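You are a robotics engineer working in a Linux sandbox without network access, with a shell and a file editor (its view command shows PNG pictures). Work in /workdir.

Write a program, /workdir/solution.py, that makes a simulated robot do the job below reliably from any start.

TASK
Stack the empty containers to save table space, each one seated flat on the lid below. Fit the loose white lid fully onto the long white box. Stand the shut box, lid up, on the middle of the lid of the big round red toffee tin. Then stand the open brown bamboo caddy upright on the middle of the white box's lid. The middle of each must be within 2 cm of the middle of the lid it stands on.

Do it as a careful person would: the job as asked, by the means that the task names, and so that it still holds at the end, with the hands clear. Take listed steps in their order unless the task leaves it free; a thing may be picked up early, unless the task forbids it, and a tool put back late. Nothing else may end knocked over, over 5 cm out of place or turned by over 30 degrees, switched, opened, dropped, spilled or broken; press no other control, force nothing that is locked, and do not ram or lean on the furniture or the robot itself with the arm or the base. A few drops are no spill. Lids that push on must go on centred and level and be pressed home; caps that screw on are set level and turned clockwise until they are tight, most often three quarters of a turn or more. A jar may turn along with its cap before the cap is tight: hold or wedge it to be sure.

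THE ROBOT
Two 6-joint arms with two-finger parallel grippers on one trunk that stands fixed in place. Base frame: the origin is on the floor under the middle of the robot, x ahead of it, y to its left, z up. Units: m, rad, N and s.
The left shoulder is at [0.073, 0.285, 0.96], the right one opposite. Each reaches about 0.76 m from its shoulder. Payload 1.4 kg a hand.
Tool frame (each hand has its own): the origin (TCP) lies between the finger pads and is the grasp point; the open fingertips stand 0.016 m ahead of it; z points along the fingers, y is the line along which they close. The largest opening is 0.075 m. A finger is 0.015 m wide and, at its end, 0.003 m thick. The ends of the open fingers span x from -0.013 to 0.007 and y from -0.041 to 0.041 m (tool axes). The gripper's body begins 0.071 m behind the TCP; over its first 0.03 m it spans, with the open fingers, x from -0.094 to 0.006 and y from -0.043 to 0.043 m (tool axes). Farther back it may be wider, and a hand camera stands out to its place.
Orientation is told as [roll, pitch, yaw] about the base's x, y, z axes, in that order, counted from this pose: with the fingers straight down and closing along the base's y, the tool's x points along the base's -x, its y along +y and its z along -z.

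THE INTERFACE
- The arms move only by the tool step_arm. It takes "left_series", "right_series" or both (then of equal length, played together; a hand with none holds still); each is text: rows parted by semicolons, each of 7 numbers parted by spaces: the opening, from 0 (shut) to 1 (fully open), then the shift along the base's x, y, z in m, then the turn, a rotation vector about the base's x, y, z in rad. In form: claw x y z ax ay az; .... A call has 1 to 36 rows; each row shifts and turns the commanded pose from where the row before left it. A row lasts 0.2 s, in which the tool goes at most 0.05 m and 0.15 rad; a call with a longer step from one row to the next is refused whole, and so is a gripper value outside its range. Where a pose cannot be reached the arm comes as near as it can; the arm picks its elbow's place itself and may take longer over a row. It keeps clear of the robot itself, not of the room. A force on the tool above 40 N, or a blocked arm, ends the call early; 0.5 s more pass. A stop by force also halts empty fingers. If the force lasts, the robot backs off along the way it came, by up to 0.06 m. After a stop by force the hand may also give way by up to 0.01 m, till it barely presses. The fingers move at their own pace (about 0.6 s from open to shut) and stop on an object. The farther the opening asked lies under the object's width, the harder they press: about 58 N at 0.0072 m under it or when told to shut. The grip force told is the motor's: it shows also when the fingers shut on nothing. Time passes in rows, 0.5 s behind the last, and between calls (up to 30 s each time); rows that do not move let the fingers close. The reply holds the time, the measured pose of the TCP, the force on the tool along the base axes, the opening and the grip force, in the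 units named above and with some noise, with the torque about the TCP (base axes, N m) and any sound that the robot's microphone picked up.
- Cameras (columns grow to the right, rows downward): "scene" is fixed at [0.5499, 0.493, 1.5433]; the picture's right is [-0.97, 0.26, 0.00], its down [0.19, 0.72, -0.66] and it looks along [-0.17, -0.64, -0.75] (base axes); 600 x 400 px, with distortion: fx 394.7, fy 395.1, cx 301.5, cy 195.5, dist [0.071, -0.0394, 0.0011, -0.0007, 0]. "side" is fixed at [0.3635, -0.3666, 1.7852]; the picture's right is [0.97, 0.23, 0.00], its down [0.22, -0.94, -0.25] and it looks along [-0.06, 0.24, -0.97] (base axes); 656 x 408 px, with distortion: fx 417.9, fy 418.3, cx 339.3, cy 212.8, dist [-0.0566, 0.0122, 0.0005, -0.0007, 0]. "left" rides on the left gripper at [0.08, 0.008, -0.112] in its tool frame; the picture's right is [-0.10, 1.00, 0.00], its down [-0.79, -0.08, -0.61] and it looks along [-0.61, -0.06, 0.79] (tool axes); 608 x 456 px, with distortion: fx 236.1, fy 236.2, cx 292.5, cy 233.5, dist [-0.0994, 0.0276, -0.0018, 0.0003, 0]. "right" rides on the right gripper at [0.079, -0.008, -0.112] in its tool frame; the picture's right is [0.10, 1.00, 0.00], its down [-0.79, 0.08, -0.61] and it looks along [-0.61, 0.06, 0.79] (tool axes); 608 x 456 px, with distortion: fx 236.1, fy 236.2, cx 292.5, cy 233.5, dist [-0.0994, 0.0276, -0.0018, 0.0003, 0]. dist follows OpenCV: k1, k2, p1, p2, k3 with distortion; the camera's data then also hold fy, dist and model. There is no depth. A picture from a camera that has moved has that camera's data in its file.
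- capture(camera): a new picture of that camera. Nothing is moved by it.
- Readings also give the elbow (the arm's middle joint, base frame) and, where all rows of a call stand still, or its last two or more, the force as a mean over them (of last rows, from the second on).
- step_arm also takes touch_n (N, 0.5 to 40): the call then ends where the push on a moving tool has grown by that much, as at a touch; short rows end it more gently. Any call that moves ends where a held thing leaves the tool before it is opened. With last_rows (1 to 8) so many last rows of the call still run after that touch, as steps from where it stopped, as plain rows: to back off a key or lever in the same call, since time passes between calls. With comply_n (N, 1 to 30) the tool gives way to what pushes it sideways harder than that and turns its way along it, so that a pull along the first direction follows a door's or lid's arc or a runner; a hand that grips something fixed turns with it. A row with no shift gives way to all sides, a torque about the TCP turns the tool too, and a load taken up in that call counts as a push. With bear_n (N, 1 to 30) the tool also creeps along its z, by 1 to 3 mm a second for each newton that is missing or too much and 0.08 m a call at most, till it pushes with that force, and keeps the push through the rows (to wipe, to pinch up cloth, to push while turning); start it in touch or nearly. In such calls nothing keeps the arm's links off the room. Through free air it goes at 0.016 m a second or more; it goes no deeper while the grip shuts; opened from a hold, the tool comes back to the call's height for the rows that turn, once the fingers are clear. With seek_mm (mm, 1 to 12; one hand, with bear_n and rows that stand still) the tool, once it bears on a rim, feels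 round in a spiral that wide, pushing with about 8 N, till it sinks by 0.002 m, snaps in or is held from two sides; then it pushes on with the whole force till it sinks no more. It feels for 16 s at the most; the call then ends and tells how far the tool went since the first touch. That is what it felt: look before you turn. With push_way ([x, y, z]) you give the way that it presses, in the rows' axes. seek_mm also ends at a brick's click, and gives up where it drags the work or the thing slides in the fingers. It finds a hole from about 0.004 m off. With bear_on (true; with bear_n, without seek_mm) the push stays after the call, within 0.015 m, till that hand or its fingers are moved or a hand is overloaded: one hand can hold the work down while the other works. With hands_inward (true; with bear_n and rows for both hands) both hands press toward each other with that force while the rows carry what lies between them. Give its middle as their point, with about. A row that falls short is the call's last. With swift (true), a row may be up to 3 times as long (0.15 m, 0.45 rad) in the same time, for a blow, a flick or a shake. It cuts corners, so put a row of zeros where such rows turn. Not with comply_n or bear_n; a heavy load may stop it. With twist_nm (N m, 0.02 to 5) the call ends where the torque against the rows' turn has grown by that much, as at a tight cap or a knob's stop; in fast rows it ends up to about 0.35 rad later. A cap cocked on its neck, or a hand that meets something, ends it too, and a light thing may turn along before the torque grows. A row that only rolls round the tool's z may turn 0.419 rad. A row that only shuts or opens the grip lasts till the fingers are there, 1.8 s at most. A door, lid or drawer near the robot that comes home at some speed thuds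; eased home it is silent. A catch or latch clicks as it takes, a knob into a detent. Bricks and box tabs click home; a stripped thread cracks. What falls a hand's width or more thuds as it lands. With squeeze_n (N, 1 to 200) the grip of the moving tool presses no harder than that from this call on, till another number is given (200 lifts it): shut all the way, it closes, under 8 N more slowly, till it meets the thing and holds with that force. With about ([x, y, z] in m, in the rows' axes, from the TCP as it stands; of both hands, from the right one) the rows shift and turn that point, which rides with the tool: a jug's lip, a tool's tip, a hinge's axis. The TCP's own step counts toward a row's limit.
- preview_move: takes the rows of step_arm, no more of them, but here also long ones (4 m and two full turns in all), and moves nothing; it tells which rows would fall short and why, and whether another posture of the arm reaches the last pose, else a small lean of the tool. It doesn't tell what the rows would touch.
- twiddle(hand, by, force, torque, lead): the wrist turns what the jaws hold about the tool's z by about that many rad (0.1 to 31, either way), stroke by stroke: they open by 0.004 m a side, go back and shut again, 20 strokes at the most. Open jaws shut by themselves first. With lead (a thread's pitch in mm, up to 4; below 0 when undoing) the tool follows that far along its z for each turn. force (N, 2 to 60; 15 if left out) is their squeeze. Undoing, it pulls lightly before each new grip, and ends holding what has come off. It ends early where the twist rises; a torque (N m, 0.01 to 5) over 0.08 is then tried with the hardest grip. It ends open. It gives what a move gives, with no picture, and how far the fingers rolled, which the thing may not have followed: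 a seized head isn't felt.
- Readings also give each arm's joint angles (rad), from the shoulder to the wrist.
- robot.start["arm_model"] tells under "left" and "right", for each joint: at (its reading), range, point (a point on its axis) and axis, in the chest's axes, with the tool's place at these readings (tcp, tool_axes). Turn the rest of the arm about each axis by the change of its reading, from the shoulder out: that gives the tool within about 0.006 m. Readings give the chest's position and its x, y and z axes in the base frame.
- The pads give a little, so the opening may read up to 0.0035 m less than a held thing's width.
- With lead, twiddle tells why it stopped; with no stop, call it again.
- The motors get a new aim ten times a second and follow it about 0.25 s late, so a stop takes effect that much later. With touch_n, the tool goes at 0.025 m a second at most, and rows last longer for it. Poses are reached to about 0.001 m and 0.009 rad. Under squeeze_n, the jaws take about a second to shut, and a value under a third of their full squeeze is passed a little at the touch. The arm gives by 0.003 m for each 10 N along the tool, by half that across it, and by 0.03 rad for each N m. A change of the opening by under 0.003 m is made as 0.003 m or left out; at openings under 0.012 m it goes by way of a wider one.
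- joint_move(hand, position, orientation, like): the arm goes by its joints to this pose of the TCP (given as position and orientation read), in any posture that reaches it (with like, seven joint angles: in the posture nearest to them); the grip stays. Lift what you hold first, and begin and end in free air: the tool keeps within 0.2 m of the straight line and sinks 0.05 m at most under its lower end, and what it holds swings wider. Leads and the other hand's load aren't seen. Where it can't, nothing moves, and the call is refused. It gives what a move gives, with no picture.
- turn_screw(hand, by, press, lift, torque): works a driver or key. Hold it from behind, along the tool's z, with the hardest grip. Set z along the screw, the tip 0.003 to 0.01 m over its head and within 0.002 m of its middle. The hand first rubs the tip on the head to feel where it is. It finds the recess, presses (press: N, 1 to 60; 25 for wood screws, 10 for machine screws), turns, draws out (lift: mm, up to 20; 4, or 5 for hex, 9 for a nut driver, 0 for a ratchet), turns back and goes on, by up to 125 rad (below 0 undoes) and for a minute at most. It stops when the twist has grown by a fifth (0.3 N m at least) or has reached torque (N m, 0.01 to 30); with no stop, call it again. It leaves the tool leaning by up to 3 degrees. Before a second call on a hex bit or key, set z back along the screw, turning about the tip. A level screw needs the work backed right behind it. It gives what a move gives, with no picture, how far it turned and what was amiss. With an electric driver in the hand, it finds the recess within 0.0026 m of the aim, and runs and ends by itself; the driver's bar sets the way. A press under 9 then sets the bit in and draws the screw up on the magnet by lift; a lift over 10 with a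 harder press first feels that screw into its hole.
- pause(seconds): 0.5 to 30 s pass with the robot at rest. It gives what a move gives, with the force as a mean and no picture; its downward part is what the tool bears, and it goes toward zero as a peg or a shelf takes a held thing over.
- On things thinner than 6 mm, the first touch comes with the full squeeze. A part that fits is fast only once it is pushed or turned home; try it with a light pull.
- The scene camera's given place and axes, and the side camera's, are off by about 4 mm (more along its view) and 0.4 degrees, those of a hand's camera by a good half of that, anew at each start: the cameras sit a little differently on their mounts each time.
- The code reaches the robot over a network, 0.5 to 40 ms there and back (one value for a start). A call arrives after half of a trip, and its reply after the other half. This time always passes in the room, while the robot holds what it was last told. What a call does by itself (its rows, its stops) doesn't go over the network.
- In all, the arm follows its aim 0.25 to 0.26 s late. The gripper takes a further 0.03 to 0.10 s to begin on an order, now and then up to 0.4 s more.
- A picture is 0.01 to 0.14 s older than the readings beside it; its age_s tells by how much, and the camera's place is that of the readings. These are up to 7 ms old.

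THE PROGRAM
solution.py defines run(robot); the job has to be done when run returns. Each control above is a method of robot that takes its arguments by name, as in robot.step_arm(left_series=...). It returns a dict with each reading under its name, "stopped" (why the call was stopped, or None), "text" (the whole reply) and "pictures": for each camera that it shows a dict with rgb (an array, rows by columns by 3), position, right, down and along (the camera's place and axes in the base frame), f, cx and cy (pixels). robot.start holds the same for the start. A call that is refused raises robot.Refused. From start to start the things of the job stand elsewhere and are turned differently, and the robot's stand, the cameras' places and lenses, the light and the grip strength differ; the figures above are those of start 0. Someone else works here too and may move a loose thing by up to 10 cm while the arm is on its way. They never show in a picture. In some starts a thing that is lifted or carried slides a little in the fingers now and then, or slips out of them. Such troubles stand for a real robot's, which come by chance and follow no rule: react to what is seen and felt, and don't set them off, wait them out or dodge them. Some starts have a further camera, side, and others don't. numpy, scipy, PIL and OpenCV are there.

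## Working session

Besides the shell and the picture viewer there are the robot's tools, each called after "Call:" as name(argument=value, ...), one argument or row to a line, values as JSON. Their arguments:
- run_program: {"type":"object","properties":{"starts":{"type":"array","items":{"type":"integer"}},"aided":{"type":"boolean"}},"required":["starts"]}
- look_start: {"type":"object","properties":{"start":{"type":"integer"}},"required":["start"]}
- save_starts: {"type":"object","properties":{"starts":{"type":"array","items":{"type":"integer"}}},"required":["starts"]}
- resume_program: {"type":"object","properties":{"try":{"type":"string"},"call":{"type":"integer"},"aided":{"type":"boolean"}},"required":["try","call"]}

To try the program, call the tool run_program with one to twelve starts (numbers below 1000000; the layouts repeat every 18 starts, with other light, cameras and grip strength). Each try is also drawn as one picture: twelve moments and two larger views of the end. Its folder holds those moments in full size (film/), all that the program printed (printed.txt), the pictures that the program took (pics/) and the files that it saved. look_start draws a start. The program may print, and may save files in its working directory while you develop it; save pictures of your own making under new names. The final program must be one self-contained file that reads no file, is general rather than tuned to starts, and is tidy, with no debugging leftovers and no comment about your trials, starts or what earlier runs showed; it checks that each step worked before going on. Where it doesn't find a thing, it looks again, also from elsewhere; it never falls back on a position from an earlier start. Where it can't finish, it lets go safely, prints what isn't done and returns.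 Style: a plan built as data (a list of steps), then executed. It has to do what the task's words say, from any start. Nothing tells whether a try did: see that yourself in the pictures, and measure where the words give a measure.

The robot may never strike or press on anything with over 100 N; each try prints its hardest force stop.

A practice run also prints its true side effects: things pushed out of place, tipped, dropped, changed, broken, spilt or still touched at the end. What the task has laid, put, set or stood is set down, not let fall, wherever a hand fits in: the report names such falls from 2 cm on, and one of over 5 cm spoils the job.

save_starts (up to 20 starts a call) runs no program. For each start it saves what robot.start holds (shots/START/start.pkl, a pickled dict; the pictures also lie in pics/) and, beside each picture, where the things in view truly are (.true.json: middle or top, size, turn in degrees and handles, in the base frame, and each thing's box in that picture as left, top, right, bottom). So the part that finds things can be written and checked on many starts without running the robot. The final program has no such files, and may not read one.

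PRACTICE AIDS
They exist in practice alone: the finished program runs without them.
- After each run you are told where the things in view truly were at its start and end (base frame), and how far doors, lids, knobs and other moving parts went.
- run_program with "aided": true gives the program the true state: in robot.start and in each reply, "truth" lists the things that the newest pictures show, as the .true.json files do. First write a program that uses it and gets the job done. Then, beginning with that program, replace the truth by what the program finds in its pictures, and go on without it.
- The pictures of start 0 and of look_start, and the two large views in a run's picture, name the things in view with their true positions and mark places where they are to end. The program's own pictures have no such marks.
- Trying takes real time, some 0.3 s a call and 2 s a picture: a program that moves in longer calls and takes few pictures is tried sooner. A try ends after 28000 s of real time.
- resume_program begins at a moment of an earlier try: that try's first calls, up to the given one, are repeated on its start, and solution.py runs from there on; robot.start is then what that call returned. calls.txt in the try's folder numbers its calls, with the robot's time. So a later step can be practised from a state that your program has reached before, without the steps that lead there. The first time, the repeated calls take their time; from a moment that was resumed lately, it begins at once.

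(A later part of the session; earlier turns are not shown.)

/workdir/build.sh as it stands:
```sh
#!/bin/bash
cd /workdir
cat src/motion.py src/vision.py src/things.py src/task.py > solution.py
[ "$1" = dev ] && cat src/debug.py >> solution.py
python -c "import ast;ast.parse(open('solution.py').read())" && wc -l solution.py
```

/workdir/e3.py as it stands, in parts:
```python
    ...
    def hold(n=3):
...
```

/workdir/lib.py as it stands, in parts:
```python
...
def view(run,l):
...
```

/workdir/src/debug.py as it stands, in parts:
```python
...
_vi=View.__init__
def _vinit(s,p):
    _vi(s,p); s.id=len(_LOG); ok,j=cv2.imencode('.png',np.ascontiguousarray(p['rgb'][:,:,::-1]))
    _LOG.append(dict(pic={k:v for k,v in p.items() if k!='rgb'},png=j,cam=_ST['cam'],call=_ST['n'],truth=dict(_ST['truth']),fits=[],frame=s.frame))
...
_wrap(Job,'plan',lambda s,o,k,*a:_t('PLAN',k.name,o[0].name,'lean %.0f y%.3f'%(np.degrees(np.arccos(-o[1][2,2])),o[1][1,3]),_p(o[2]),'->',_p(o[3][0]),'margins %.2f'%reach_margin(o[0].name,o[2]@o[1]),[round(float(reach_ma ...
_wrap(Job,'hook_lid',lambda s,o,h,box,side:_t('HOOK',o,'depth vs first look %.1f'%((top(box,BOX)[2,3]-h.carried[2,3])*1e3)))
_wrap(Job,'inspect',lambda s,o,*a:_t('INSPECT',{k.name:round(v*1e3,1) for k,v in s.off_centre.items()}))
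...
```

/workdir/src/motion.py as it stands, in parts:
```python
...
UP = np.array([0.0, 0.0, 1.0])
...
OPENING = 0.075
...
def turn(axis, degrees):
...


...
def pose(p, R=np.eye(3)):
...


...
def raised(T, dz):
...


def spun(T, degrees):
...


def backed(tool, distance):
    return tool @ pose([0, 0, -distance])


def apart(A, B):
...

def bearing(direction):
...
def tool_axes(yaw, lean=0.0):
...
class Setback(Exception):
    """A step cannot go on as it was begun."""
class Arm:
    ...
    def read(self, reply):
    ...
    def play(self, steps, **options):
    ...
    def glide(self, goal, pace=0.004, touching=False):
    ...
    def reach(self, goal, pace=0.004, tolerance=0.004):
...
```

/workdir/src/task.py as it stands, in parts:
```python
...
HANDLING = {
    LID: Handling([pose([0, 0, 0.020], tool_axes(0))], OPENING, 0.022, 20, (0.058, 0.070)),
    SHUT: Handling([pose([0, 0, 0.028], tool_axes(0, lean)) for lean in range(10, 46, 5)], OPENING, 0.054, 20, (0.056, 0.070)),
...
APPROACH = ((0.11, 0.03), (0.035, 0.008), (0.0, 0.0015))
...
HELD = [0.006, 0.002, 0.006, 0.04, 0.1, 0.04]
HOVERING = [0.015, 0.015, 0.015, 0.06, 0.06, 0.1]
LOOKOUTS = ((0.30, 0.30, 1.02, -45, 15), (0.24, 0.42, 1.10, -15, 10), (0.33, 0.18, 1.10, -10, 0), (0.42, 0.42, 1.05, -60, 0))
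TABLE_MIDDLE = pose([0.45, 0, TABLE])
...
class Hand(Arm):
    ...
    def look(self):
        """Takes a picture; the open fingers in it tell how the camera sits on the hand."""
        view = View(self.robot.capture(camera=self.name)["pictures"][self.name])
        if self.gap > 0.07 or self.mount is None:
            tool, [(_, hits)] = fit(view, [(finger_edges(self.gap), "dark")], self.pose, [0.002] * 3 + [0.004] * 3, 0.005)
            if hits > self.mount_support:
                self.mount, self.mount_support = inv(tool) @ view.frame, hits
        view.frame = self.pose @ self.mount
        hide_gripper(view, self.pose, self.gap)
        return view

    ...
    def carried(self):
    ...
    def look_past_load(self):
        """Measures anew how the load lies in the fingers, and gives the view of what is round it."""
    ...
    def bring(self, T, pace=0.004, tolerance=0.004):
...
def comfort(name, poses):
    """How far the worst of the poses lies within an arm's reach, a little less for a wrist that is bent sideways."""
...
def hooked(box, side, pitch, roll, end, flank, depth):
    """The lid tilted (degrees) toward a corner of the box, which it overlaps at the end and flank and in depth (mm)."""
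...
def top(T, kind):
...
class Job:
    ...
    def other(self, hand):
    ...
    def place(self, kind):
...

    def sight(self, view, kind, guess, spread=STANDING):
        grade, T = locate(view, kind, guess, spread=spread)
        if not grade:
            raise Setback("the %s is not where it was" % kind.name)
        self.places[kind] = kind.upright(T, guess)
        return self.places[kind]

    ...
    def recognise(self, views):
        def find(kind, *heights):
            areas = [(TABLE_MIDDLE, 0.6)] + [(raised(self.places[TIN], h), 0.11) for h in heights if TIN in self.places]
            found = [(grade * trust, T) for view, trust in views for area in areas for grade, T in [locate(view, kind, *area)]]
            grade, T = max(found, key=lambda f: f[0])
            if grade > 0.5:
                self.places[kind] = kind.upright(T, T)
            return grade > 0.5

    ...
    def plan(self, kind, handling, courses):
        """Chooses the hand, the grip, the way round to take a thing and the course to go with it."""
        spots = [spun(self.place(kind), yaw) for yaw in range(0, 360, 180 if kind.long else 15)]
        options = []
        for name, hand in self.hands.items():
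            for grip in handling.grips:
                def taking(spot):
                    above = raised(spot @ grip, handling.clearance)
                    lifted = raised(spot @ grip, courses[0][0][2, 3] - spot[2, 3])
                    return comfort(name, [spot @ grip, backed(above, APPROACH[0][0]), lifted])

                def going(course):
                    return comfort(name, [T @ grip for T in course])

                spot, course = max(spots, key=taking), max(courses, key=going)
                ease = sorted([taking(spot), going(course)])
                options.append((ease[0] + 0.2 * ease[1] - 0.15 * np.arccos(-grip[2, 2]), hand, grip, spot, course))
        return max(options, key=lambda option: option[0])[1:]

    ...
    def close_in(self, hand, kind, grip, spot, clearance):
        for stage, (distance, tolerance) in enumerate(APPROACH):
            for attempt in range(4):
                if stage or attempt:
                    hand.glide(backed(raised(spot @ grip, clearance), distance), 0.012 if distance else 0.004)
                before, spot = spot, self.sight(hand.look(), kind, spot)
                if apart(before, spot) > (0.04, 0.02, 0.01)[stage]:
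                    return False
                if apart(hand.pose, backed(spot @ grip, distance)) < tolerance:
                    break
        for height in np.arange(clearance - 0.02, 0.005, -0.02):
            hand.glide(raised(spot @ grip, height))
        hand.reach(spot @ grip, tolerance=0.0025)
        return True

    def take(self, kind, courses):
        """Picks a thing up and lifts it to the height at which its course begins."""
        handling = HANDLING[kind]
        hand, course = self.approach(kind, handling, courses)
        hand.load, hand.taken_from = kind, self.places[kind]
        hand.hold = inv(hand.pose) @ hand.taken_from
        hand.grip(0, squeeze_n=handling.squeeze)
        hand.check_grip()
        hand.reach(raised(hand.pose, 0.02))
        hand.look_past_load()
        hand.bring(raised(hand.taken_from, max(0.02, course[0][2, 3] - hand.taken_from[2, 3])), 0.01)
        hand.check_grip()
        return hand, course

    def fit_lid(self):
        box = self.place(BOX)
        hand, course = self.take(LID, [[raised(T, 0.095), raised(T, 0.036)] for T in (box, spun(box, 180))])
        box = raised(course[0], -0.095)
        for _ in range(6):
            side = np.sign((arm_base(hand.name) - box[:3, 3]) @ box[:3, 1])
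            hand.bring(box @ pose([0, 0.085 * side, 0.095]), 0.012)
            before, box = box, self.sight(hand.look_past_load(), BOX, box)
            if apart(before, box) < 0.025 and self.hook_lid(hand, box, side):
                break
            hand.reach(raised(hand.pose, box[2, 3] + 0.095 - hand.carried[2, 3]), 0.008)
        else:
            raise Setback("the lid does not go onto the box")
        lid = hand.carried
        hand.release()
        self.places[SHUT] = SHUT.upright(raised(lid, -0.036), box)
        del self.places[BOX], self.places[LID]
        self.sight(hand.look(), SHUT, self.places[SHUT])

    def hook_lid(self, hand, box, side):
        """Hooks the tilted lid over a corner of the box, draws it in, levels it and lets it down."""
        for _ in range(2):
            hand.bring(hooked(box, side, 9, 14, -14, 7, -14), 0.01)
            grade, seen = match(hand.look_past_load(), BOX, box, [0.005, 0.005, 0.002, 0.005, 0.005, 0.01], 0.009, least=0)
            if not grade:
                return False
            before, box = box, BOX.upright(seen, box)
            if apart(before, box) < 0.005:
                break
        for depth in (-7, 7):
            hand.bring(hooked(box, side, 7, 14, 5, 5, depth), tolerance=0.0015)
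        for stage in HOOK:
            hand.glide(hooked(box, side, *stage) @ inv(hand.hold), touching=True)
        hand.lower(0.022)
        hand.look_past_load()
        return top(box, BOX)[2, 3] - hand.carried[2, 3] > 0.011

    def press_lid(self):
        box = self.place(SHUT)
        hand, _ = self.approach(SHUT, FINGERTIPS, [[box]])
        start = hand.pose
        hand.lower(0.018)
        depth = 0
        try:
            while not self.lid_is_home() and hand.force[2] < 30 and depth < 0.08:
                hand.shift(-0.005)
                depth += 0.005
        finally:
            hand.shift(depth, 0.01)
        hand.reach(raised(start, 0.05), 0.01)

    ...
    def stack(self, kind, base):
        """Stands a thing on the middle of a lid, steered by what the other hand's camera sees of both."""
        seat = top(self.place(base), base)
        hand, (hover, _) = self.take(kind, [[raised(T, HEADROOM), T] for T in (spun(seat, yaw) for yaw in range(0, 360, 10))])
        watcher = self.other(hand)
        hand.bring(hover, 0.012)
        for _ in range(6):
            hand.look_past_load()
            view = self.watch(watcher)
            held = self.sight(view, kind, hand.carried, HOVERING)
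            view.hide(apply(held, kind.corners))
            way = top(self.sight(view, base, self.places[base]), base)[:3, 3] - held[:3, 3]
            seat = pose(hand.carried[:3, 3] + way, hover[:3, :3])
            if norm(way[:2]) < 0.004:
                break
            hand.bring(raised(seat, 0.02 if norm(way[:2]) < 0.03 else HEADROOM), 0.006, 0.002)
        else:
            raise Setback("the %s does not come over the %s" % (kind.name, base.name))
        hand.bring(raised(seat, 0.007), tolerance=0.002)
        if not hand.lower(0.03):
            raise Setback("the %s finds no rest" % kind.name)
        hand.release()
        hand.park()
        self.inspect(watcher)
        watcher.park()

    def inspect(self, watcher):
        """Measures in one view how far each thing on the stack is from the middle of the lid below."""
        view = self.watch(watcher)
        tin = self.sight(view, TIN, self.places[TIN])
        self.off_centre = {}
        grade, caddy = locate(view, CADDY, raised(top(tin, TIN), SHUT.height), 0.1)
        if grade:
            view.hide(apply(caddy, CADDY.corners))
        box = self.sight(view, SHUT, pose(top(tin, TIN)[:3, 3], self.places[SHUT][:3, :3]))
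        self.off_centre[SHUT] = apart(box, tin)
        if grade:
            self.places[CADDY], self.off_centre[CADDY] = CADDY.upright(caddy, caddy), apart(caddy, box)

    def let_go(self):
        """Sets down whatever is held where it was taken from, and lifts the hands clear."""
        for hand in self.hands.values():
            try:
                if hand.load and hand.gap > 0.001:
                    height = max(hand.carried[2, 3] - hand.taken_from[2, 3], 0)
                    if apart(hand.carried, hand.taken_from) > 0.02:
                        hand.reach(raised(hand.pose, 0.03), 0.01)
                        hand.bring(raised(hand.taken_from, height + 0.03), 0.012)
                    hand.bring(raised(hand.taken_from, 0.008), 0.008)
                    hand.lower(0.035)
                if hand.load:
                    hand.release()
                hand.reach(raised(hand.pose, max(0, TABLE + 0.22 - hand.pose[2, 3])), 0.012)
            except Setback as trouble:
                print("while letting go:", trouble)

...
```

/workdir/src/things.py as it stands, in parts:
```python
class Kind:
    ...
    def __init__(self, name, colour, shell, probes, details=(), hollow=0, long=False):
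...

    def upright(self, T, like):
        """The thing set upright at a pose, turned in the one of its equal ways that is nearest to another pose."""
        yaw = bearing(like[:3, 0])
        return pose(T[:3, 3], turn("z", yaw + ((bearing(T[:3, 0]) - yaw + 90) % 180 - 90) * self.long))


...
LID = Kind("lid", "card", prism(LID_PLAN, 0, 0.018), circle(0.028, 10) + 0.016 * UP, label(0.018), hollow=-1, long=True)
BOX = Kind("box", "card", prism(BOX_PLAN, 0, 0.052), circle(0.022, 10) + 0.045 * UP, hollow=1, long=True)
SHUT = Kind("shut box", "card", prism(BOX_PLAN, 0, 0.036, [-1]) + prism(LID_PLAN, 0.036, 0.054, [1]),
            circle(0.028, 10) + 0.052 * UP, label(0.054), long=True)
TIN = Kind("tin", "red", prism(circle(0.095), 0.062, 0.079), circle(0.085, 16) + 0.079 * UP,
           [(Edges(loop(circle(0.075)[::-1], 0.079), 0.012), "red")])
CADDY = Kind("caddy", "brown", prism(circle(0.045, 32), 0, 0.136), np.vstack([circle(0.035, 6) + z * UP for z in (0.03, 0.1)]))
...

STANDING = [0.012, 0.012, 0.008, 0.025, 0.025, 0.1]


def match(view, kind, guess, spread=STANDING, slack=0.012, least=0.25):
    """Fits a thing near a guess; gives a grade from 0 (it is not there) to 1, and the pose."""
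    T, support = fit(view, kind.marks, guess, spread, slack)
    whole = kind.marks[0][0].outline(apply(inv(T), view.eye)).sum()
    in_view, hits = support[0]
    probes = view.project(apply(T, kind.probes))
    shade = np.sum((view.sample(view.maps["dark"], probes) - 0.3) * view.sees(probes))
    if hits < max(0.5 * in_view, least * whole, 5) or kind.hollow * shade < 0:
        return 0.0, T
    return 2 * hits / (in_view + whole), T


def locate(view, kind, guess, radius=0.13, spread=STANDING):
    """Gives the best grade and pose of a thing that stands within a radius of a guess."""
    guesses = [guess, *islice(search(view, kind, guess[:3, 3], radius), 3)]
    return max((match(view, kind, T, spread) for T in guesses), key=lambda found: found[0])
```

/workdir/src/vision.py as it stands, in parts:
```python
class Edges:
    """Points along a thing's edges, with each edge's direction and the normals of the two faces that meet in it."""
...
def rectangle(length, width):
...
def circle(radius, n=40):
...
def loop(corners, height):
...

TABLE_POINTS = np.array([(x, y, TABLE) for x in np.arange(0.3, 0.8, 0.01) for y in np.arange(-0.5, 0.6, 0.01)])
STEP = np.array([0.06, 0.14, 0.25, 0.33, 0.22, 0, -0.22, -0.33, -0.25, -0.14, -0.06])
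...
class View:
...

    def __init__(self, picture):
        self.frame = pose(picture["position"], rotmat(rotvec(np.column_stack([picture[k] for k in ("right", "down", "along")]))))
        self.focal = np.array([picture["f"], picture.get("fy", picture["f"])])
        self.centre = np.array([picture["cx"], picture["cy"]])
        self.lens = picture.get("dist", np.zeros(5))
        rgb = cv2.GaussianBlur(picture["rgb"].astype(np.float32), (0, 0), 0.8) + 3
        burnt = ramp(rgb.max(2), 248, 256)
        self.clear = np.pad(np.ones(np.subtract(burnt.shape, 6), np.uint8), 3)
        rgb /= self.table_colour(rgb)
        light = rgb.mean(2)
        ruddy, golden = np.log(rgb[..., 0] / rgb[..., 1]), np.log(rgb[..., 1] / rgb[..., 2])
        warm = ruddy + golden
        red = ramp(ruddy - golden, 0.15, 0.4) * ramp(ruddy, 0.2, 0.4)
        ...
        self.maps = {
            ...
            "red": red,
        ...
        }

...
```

View /workdir/view/a.png

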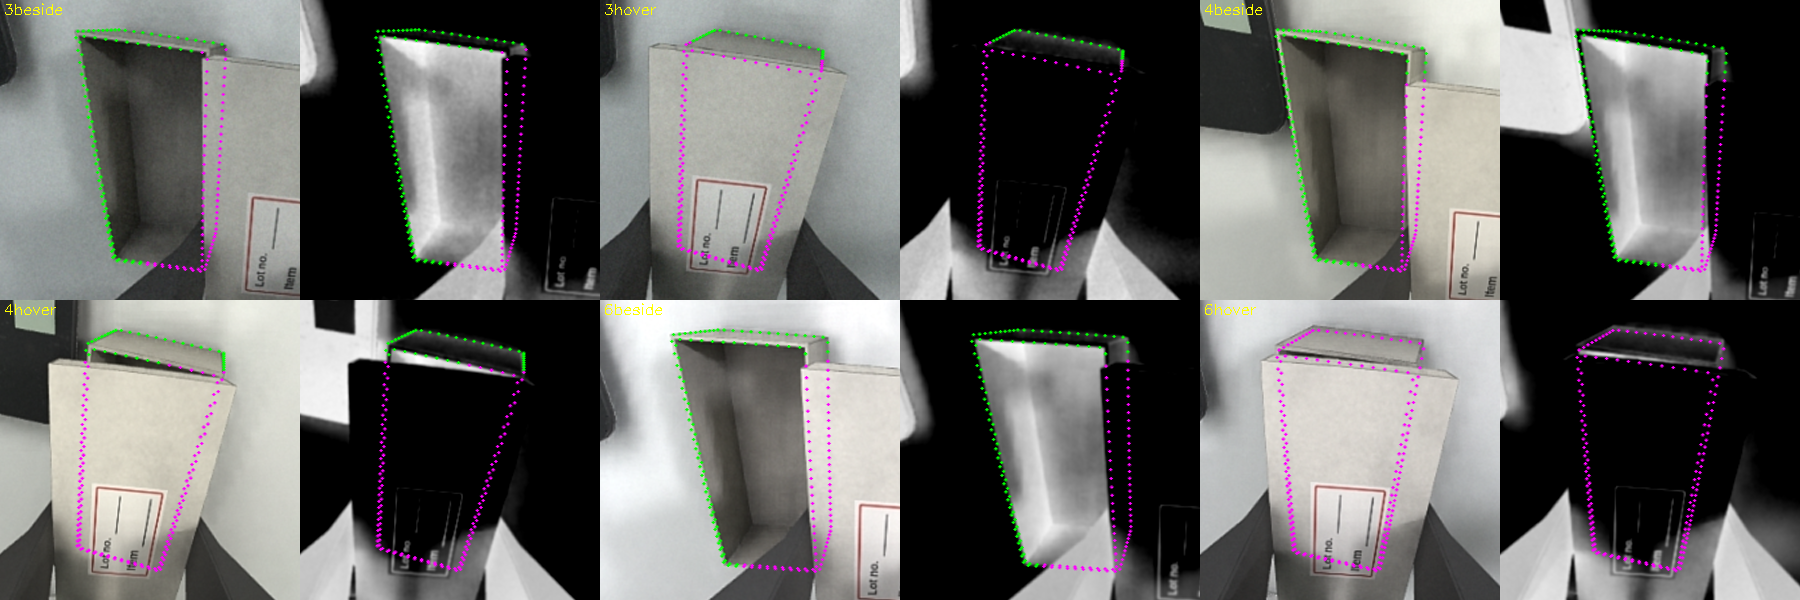

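```bash
cd /workdir && sed -n '148,181p;217,232p' runs/015_start2/trace.txt | cut -c1-170; grep hold runs/015_start2/trace.txt | tail -14 | cut -c1-80; tail -3 runs/015_start2/trace.txt
```

```text
113.2   #23 right match lid g0.77 [ 383.5 -372.4  840.1] y85.1 t0.7 d [ 0.   0.2 -0.3] TRUE [ 388. -370.  851.] y-90 t2
113.2   hold lid [-0.2  0.  29.3] [-0.4 -4.8 -0.1] gap 0.0653
113.2   #23 right locate box g0.70 [ 470.3 -379.7  743.8] y84.4 t0.6 d [ 0.2  0.1 -2.5] TRUE [ 479. -372.  776.] y-90 t0
115.8     mv r c99 [ 456.2 -367.3  856. ] err [-0.6  0.7  0.1] f [-1.1  0.4  1.2] 
115.8   #24 right match lid g0.81 [ 463.3 -366.   827.9] y84.1 t16.3 d [-0.1 -0.2  0.3] TRUE [ 465. -364.  842.] y-91 t18
115.8   hold lid [ 0.   0.1 29. ] [-0.4 -4.6 -0.1] gap 0.0653
115.8   #24 right match box g0.00 [ 470.5 -379.8  743.8] y84.4 t0.0 d [ 0.1 -0.   0. ] TRUE [ 479. -372.  776.] y-90 t0
115.8 HOOK False depth vs first look -32.1
116.8     mv r c101 [ 455.9 -368.   866.4] err [-0.3 -0.7 -0.5] f [ 0.4  0.8 -1.7] 
118.7     mv r c102 [ 385.6 -368.7  869.8] err [-0.3  0.4  2.1] f [ 2.6 -0.5  0. ] 
118.7   #25 right match lid g0.77 [ 385.7 -370.9  840.7] y84.0 t0.4 d [ 0.1  0.1 -0.2] TRUE [ 390. -369.  852.] y-92 t3
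118.7   hold lid [-0.1  0.  29.2] [-0.3 -4.7 -0.1] gap 0.0653
118.7   #25 right locate box g0.67 [ 471.4 -378.6  742.6] y85.2 t0.9 d [ 1.1  1.1 -1.1] TRUE [ 479. -372.  776.] y-90 t0
121.1 !! [] stopped in row 6 (right hand): the held thing left the tool; the commanded pose is now the measured one
121.1 LETGO <run_path>.Setback: stopped in row 6 (right hand): the held thing left the tool; the commanded pose is now the measured one
121.8     mv l c105 [ 303.5  299.9 1021. ] err [ 0.1 -0.2  0. ] f [-0.1 -0.1  0.3] 
123.2     mv r c106 [ 435.3 -367.7  885. ] err [-0.6  0.5 -2.4] f [-0.2  0.2 -2.5] 
126.3     mv r c107 [ 363.7 -235.1  888.4] err [0.3 0.2 0.6] f [-0.7 -2.  -1. ] 
129.5     mv r c108 [ 362.9 -236.1  787.7] err [-0.5 -0.8  2.7] f [ 0.2 -0.7  2.5] 
130.4     mv r c109 [ 362.8 -236.8  783.9] err [-0.1 -0.7 -0.8] f [-0.5  0.5  1.1] T
131.4     mv r c110 [ 362.6 -236.   782. ] err [-0.3  0.1  0.3] f [-0.3  0.4  0.5] T
132.3     mv r c111 [ 362.7 -236.8  779. ] err [-0.2 -0.7  0.3] f [-0.3  0.3  1.8] T
133.3     mv r c112 [ 363.  -235.2  775.5] err [ 0.1  0.9 -0.2] f [-0.3 -0.3  1.5] T
134.2     mv r c113 [ 363.6 -236.4  771.6] err [ 0.7 -0.3 -1.1] f [-1.6 -0.6  1.8] T
135.2     mv r c114 [ 362.8 -236.6  769.1] err [-0.1 -0.5 -0.6] f [-0.8  0.4  1.9] T
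136.1     mv r c115 [ 361.6 -236.7  764.8] err [-1.3 -0.6 -1.9] f [-4.  -0.5  0.9] T
136.9     mv r c116 [ 362.7 -235.8  762.8] err [-0.2  0.3 -0.9] f [-0.2 -0.9  4. ] T
137.8     mv r c117 [ 362.9 -236.8  762.9] err [ 0.  -0.7  2.2] f [-2.4 -0.7  3.6] T
139.0     mv r c118 [ 362.8 -235.5  762.5] err [-0.1  0.6  4.8] f [-2.5 -1.4  6.7] T
139.0   lower True z 762.5
139.7     mv r c119 [ 363.3 -236.1  762.9] err [ 0.5 -0.6  0.4] f [-3.1 -1.5  3.4] 
141.3   grip right 0.075 gap 0.0746
143.2     mv r c121 [ 364.7 -236.5  789.3] err [-23.9  -3.9  -5. ] f [ 0.9 -0.1 -2.2] 
145.2     mv r c122 [ 388.6 -230.2  797. ] err [-0.   2.4  2.7] f [ 1.8  0.7 -0.5] 
170.2   grip right 0 gap 0.0642
172.0     mv r c143 [ 351.7 -359.   785.6] err [-0.2  0.4 -0.9] f [-2.1 -0.6 -1.8] 
172.0   #35 right match lid g0.00 [ 351.2 -358.8  765.2] y82.2 t1.0 d [ 1.2  0.1 -1.7] TRUE [ 356. -357.  778.] y-93 t180
172.0   hold lid [ 0.2  1.5 18.7] [ 0.3 -0.   0. ] gap 0.0642
174.4     mv r c145 [ 353.  -363.9  865.5] err [-0.3 -3.9 -0.2] f [ 0.2  1.3 -1.5] 
175.8     mv r c146 [ 397.1 -370.9  864.5] err [-0.3  0.9 -1.2] f [-4.6  1.8 -0.2] 
175.8   #36 right match lid g0.61 [ 396.3 -370.8  843.5] y90.2 t1.6 d [ 0.9  0.3 -2.3] TRUE [ 401. -367.  857.] y-85 t179
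175.8   hold lid [-0.2  0.5 21. ] [-0.  -1.6 -0.1] gap 0.0642
175.8   #36 right locate box g0.72 [ 471.3 -379.3  743.3] y84.6 t0.5 d [-9.5 -7.1 -8.7] TRUE [ 479. -372.  776.] y-90 t0
177.9     mv r c148 [ 458.2 -369.   847.2] err [-2.1 -0.5 -0.2] f [-1.   0.5  2.5] 
177.9   #37 right match lid g0.00 [ 463.1 -367.   827.4] y84.3 t16.4 d [ 0.2 -0.2  0.5] TRUE [ 464. -365.  843.] y-91 t165
177.9   hold lid [-0.2  0.5 21. ] [-0.  -1.6 -0.1] gap 0.0642
177.9   #37 right match box g0.33 [ 471.3 -372.2  743.7] y84.7 t0.0 d [0.  7.2 0.3] TRUE [ 479. -372.  776.] y-90 t0
178.7     mv r c150 [ 459.2 -361.2  846.1] err [-1.1  0.2 -1.6] f [ 0.5 -0.4 -1.4] 
178.7   #38 right match lid g0.00 [ 464.2 -359.   826.3] y84.2 t16.8 d [ 0.3 -0.3  0.5] TRUE [ 464. -359.  842.] y-91 t164
178.7   hold lid [-0.2  0.5 21. ] [-0.  -1.6 -0.1] gap 0.0642
196.6   hold lid [-0.3  0.3 18.6] [-0.1 -3.7 -0.4] gap 0.0656
199.2   hold lid [-0.3  0.3 18.6] [-0.1 -3.7 -0.4] gap 0.0656
202.1   hold lid [-0.3  0.3 18.6] [-0.1 -3.7 -0.4] gap 0.0656
204.5   hold lid [-0.3  0.3 18.6] [-0.1 -3.7 -0.4] gap 0.0656
205.3   hold lid [-0.3  0.3 18.6] [-0.1 -3.7 -0.4] gap 0.0656
223.7   hold lid [-0.4 -0.3 17.1] [-0.1 -5.4 -0.9] gap 0.0656
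228.4   hold lid [-0.7 -0.1 17.7] [-0.1 -6.2 -0.7] gap 0.0656
231.0   hold lid [-0.7 -0.1 17.7] [-0.1 -6.2 -0.7] gap 0.0656
234.0   hold lid [-0.9 -0.  18.1] [-0.1 -6.6 -0.6] gap 0.0656
236.3   hold lid [-0.9 -0.  18.1] [-0.1 -6.6 -0.6] gap 0.0656
237.1   hold lid [-0.9 -0.  18.1] [-0.1 -6.6 -0.6] gap 0.0656
253.3   hold lid [-0.9 -0.2 17.2] [ 0.1 -7.1 -0.9] gap 0.0656
257.8   hold lid [-1.2 -0.  18.1] [ 0.1 -7.6 -0.7] gap 0.0656
260.4   hold lid [-1.2 -0.  18.1] [ 0.1 -7.6 -0.7] gap 0.0656
292.4     mv l c248 [ 299.   299.6 1018.9] err [-1.  -0.4 -1.1] f [1.5 0.1 2.1] 
293.1     mv r c249 [ 297.6 -300.4 1019.9] err [-2.4 -0.4 -0.1] f [ 4.8 -0.4  3.2] 
293.1 END cpu 18 calls 249
```

```bash
cd /workdir && python - <<'E'
def sub(f,*pairs):
    s=open(f).read()
    for a,b in zip(pairs[::2],pairs[1::2]):
        assert s.count(a)==1,(f,a,s.count(a)); s=s.replace(a,b)
    open(f,'w').write(s)
open('sub.py','w').write('''def sub(f,*pairs):
    s=open(f).read()
    for a,b in zip(pairs[::2],pairs[1::2]):
        assert s.count(a)==1,(f,a,s.count(a)); s=s.replace(a,b)
    open(f,'w').write(s)
''')
sub('src/vision.py',"    def __init__(self, picture):\n","    def __init__(self, picture, spread=FIXED):\n        self.spread = spread\n",
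"TABLE_POINTS = ","FIXED = [0.012, 0.012, 0.003, 0.007, 0.007, 0.1]\nRIDING = [0.012, 0.012, 0.012, 0.05, 0.05, 0.1]\nTABLE_POINTS = ")
sub('src/things.py',"circle(0.095)","circle(0.093)",
"circle(0.022, 10) + 0.045 * UP, hollow=1, long=True)","circle(0.022, 10) + 0.045 * UP,\n           [(Edges(loop(rectangle(0.127, 0.059), 0.052)), \"dark\")], hollow=1, long=True)",
"STANDING = [0.012, 0.012, 0.008, 0.025, 0.025, 0.1]\n\n\n","",
"guess, spread=STANDING, slack=0.012","guess, spread, slack=0.012",
"radius=0.13, spread=STANDING):","radius=0.13):","match(view, kind, T, spread) for","match(view, kind, T, view.spread) for",
'''    def upright(self, T, like):
        """The thing set upright at a pose, turned in the one of its equal ways that is nearest to another pose."""
        yaw = bearing(like[:3, 0])
        return pose(T[:3, 3], turn("z", yaw + ((bearing(T[:3, 0]) - yaw + 90) % 180 - 90) * self.long))
''','''    def turned_like(self, T, other):
        """Of the poses in which the thing looks the same, the one that is turned most like another."""
        angle = bearing(other[:3, 0] @ T[:3, :3])
        return spun(T, 180 * round(angle / 180) if self.long else angle)
''')
sub('src/motion.py',"def backed(tool, distance):",'''def upright(T):
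    return pose(T[:3, 3], turn("z", bearing(T[:3, 0])))


def above(T, height):
    return T @ pose([0, 0, height])


def backed(tool, distance):''')
sub('src/task.py',"pose([0, 0, 0.020], tool_axes(0))], OPENING, 0.022","pose([0, 0, 0.0175], tool_axes(0))], OPENING, 0.025",
"HOVERING = [0.015, 0.015, 0.015, 0.06, 0.06, 0.1]\n","NEARLY_KNOWN = [0.005, 0.005, 0.002, 0.012, 0.012, 0.015]\n",
'["pictures"][self.name])','["pictures"][self.name], RIDING)',
'''    def sight(self, view, kind, guess, spread=STANDING):
        grade, T = locate(view, kind, guess, spread=spread)
''','''    def sight(self, view, kind, guess):
        grade, T = locate(view, kind, guess)
''',"self.places[kind] = kind.upright(T, guess)","self.places[kind] = kind.turned_like(T, guess)",
"self.places[kind] = kind.upright(T, T)","self.places[kind] = T",
"spots = [spun(self.place(kind), yaw)","spots = [spun(upright(self.place(kind)), yaw)",
'''                    above = raised(spot @ grip, handling.clearance)
                    lifted = raised(spot @ grip, courses[0][0][2, 3] - spot[2, 3])
                    return comfort(name, [spot @ grip, backed(above, APPROACH[0][0]), lifted])
''','''                    outset = backed(raised(spot @ grip, handling.clearance), APPROACH[0][0])
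                    lifted = raised(spot @ grip, courses[0][0][2, 3] - spot[2, 3])
                    return comfort(name, [spot @ grip, outset, lifted])
''',
'''                    hand.glide(backed(raised(spot @ grip, clearance), distance), 0.012 if distance else 0.004)
                before, spot = spot, self.sight(hand.look(), kind, spot)
                if apart(before, spot) > (0.04, 0.02, 0.01)[stage]:
                    return False
                if apart(hand.pose, backed(spot @ grip, distance)) < tolerance:
                    break
        for height in np.arange(clearance - 0.02, 0.005, -0.02):
            hand.glide(raised(spot @ grip, height))
        hand.reach(spot @ grip, tolerance=0.0025)
''','''                    hand.glide(backed(above(spot, clearance) @ grip, distance), 0.012 if distance else 0.004)
                before, spot = spot, self.sight(hand.look(), kind, spot)
                if apart(before, spot) > (0.04, 0.02, 0.01)[stage]:
                    return False
                if apart(hand.pose, backed(above(spot, clearance) @ grip, distance)) < tolerance:
                    break
        goal = raised(above(spot, clearance) @ grip, -clearance)
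        for height in np.arange(0.005, clearance - 0.01, 0.02)[::-1]:
            hand.glide(raised(goal, height))
        hand.reach(goal, 0.003, 0.002)
''',
"hand.bring(raised(hand.taken_from, max(0.02, course[0][2, 3] - hand.taken_from[2, 3])), 0.01)","hand.reach(raised(hand.pose, max(0, course[0][2, 3] - hand.carried[2, 3])), 0.01)",
"        box = self.place(BOX)\n","        box = upright(self.place(BOX))\n",
'''            hand.bring(box @ pose([0, 0.085 * side, 0.095]), 0.012)
''','''            hand.bring(box @ pose([0, 0.095 * side, 0.095]), 0.012)
''',
'''            hand.reach(raised(hand.pose, box[2, 3] + 0.095 - hand.carried[2, 3]), 0.008)
''','''            if hand.hold[2, 3] > 0.026:
                raise Setback("the lid is sliding out of the fingers")
            hand.reach(raised(hand.pose, box[2, 3] + 0.095 - hand.carried[2, 3]), 0.008)
''',
'''        self.places[SHUT] = SHUT.upright(raised(lid, -0.036), box)
        del self.places[BOX], self.places[LID]
        self.sight(hand.look(), SHUT, self.places[SHUT])
''','''        del self.places[BOX], self.places[LID]
        self.sight(hand.look(), SHUT, above(lid, -0.036))
''',
'''hooked(box, side, 9, 14, -14, 7, -14), 0.01)
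            grade, seen = match(hand.look_past_load(), BOX, box, [0.005, 0.005, 0.002, 0.005, 0.005, 0.01], 0.009, least=0)
            if not grade:
                return False
            before, box = box, BOX.upright(seen, box)
''','''hooked(box, side, 7, 14, -16, 5, -12), 0.01)
            before, (grade, box) = box, match(hand.look_past_load(), BOX, box, NEARLY_KNOWN, least=0)
            if not grade:
                return False
''',
"return top(box, BOX)[2, 3] - hand.carried[2, 3] > 0.011","return (inv(box) @ hand.carried)[2, 3] < BOX.height - 0.01",
"        box = self.place(SHUT)\n","        box = upright(self.place(SHUT))\n",
"seat = top(self.place(base), base)","seat = upright(top(self.place(base), base))",
"hand.carried, HOVERING)","hand.carried)",
'''        self.off_centre[SHUT] = apart(box, tin)
        if grade:
            self.places[CADDY], self.off_centre[CADDY] = CADDY.upright(caddy, caddy), apart(caddy, box)
''','''        self.off_centre[SHUT] = apart(box, top(tin, TIN))
        if grade:
            self.places[CADDY], self.off_centre[CADDY] = caddy, apart(caddy, top(box, SHUT))
''',
'''                if hand.load and hand.gap > 0.001:
''','''                hand.play([np.zeros(6)] * 5)
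                if hand.load and hand.gap > 0.001:
''')
sub('src/debug.py',"def _vinit(s,p):\n    _vi(s,p);","def _vinit(s,p,*a):\n    _vi(s,p,*a);","(top(box,BOX)[2,3]-h.carried[2,3])*1e3","(.052-(inv(box)@h.carried)[2,3])*1e3")
E
./build.sh dev
```

```text
892 solution.py
```

Call:
run_program(
  starts=[2,5],
  aided=true,
)

```text
start 2: the program ran to its end; ended at 339 s after 210 calls; force stops 0; side effects: none; picture: runs/016_start2/film.png
truly, at the start (base frame, m): long white box middle [0.447, -0.397, 0.776], turned -90.0 degrees; toffee tin lid middle [0.55, -0.05, 0.82], turned -90.0 degrees; bamboo caddy middle [0.406, 0.175, 0.818], turned 65.0 degrees; long white box lid middle [0.37, -0.23, 0.759], turned -90.0 degrees; toffee tin middle [0.55, -0.05, 0.788], turned -90.0 degrees; postal scale tare button middle [0.594, -0.485, 0.769], slid to -0.0 (shut 0.0, open 0.002); postal scale middle [0.68, -0.43, 0.759], turned -90.0 degrees; pen middle [0.615, -0.575, 0.755], turned -30.0 degrees
truly, at the end (base frame, m): long white box middle [0.447, -0.385, 0.776], turned -89.0 degrees; toffee tin lid middle [0.55, -0.05, 0.82], turned -90.0 degrees; bamboo caddy middle [0.406, 0.175, 0.818], turned 65.0 degrees; long white box lid middle [0.447, -0.385, 0.795], turned -89.0 degrees; postal scale tare button middle [0.594, -0.485, 0.769], slid to -0.0 (shut 0.0, open 0.002); toffee tin middle [0.55, -0.05, 0.788], turned -90.0 degrees
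truly, parts that move: postal scale tare button slides from 0 (shut) to 2 (open) mm: -0 at the start, -0 to -0 on the way, -0 at the end; small chain bell clapper turns from -26 (shut) to 26 (open) degrees: 0 at the start, 0 to 0 on the way, 0 at the end; tiny chain bell turns from 0 (shut) to 360 (open) degrees: 0 at the start, 0 to 0 on the way, 0 at the end; small chain bell turns from 0 (shut) to 360 (open) degrees: -0.2 at the start, -0.2 to -0.2 on the way, -0.2 at the end; tiny string bell turns from 0 (shut) to 360 (open) degrees: 0.1 at the start, 0.1 to 0.1 on the way, 0.1 at the end; medium chain bell turns from 0 (shut) to 360 (open) degrees: -1.3 at the start, -1.3 to -1.3 on the way, -1.3 at the end; large chain bell turns from 0 (shut) to 360 (open) degrees: 0.3 at the start, 0.3 to 0.3 on the way, 0.3 at the end; small string bell turns from 0 (shut) to 360 (open) degrees: -3 at the start, -3 to -3 on the way, -3 at the end
stand the box on the tin: the shut box is not where it was
stand the box on the tin: the shut box is not where it was
stand the box on the tin: the shut box is not where it was
not done: stand the box on the tin; stand the caddy on the box

start 5: the program ran to its end; ended at 221 s after 142 calls; force stops 0; side effects: long box tipped; long box was dropped, not set down; picture: runs/016_start5/film.png
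truly, at the start (base frame, m): long white box middle [0.494, -0.354, 0.776], turned -90.0 degrees; toffee tin lid middle [0.55, 0.0, 0.82], turned -90.0 degrees; bamboo caddy middle [0.531, 0.211, 0.818], turned -15.0 degrees; long white box lid middle [0.37, -0.18, 0.759], turned -90.0 degrees; toffee tin middle [0.55, 0.0, 0.788], turned -90.0 degrees
truly, at the end (base frame, m): toffee tin lid middle [0.55, 0.0, 0.82], turned -90.0 degrees; bamboo caddy middle [0.531, 0.211, 0.818], turned -15.0 degrees; postal scale tare button middle [0.594, -0.435, 0.769], slid to -0.0 (shut 0.0, open 0.002)
truly, parts that move: postal scale tare button slides from 0 (shut) to 2 (open) mm: -0 at the start, -0 to -0 on the way, -0 at the end; small chain bell clapper turns from -26 (shut) to 26 (open) degrees: 0 at the start, 0 to 0 on the way, 0 at the end; small chain bell turns from 0 (shut) to 360 (open) degrees: -0.2 at the start, -0.2 to -0.2 on the way, -0.2 at the end; tiny chain bell turns from 0 (shut) to 360 (open) degrees: 0 at the start, 0 to 0 on the way, 0 at the end; medium chain bell clapper turns from -25 (shut) to 25 (open) degrees: 0 at the start, 0 to 0 on the way, 0 at the end; tiny string bell turns from 0 (shut) to 360 (open) degrees: 0.1 at the start, 0.1 to 0.1 on the way, 0.1 at the end; mini cow bell clip jaw turns from 0 (shut) to 32 (open) degrees: -0 at the start, -0 to -0 on the way, -0 at the end; mini cow bell clip turns from -55 (shut) to 55 (open) degrees: -0.6 at the start, -0.6 to -0.6 on the way, -0.6 at the end
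stand the box on the tin: the right hand is held up
while letting go: the right hand is held up
stand the box on the tin: the shut box is not where it was
while letting go: the left hand is held up
while letting go: the right hand is held up
stand the box on the tin: the shut box is not where it was
while letting go: the left hand is held up
while letting go: the right hand is held up
not done: stand the box on the tin; stand the caddy on the box
```

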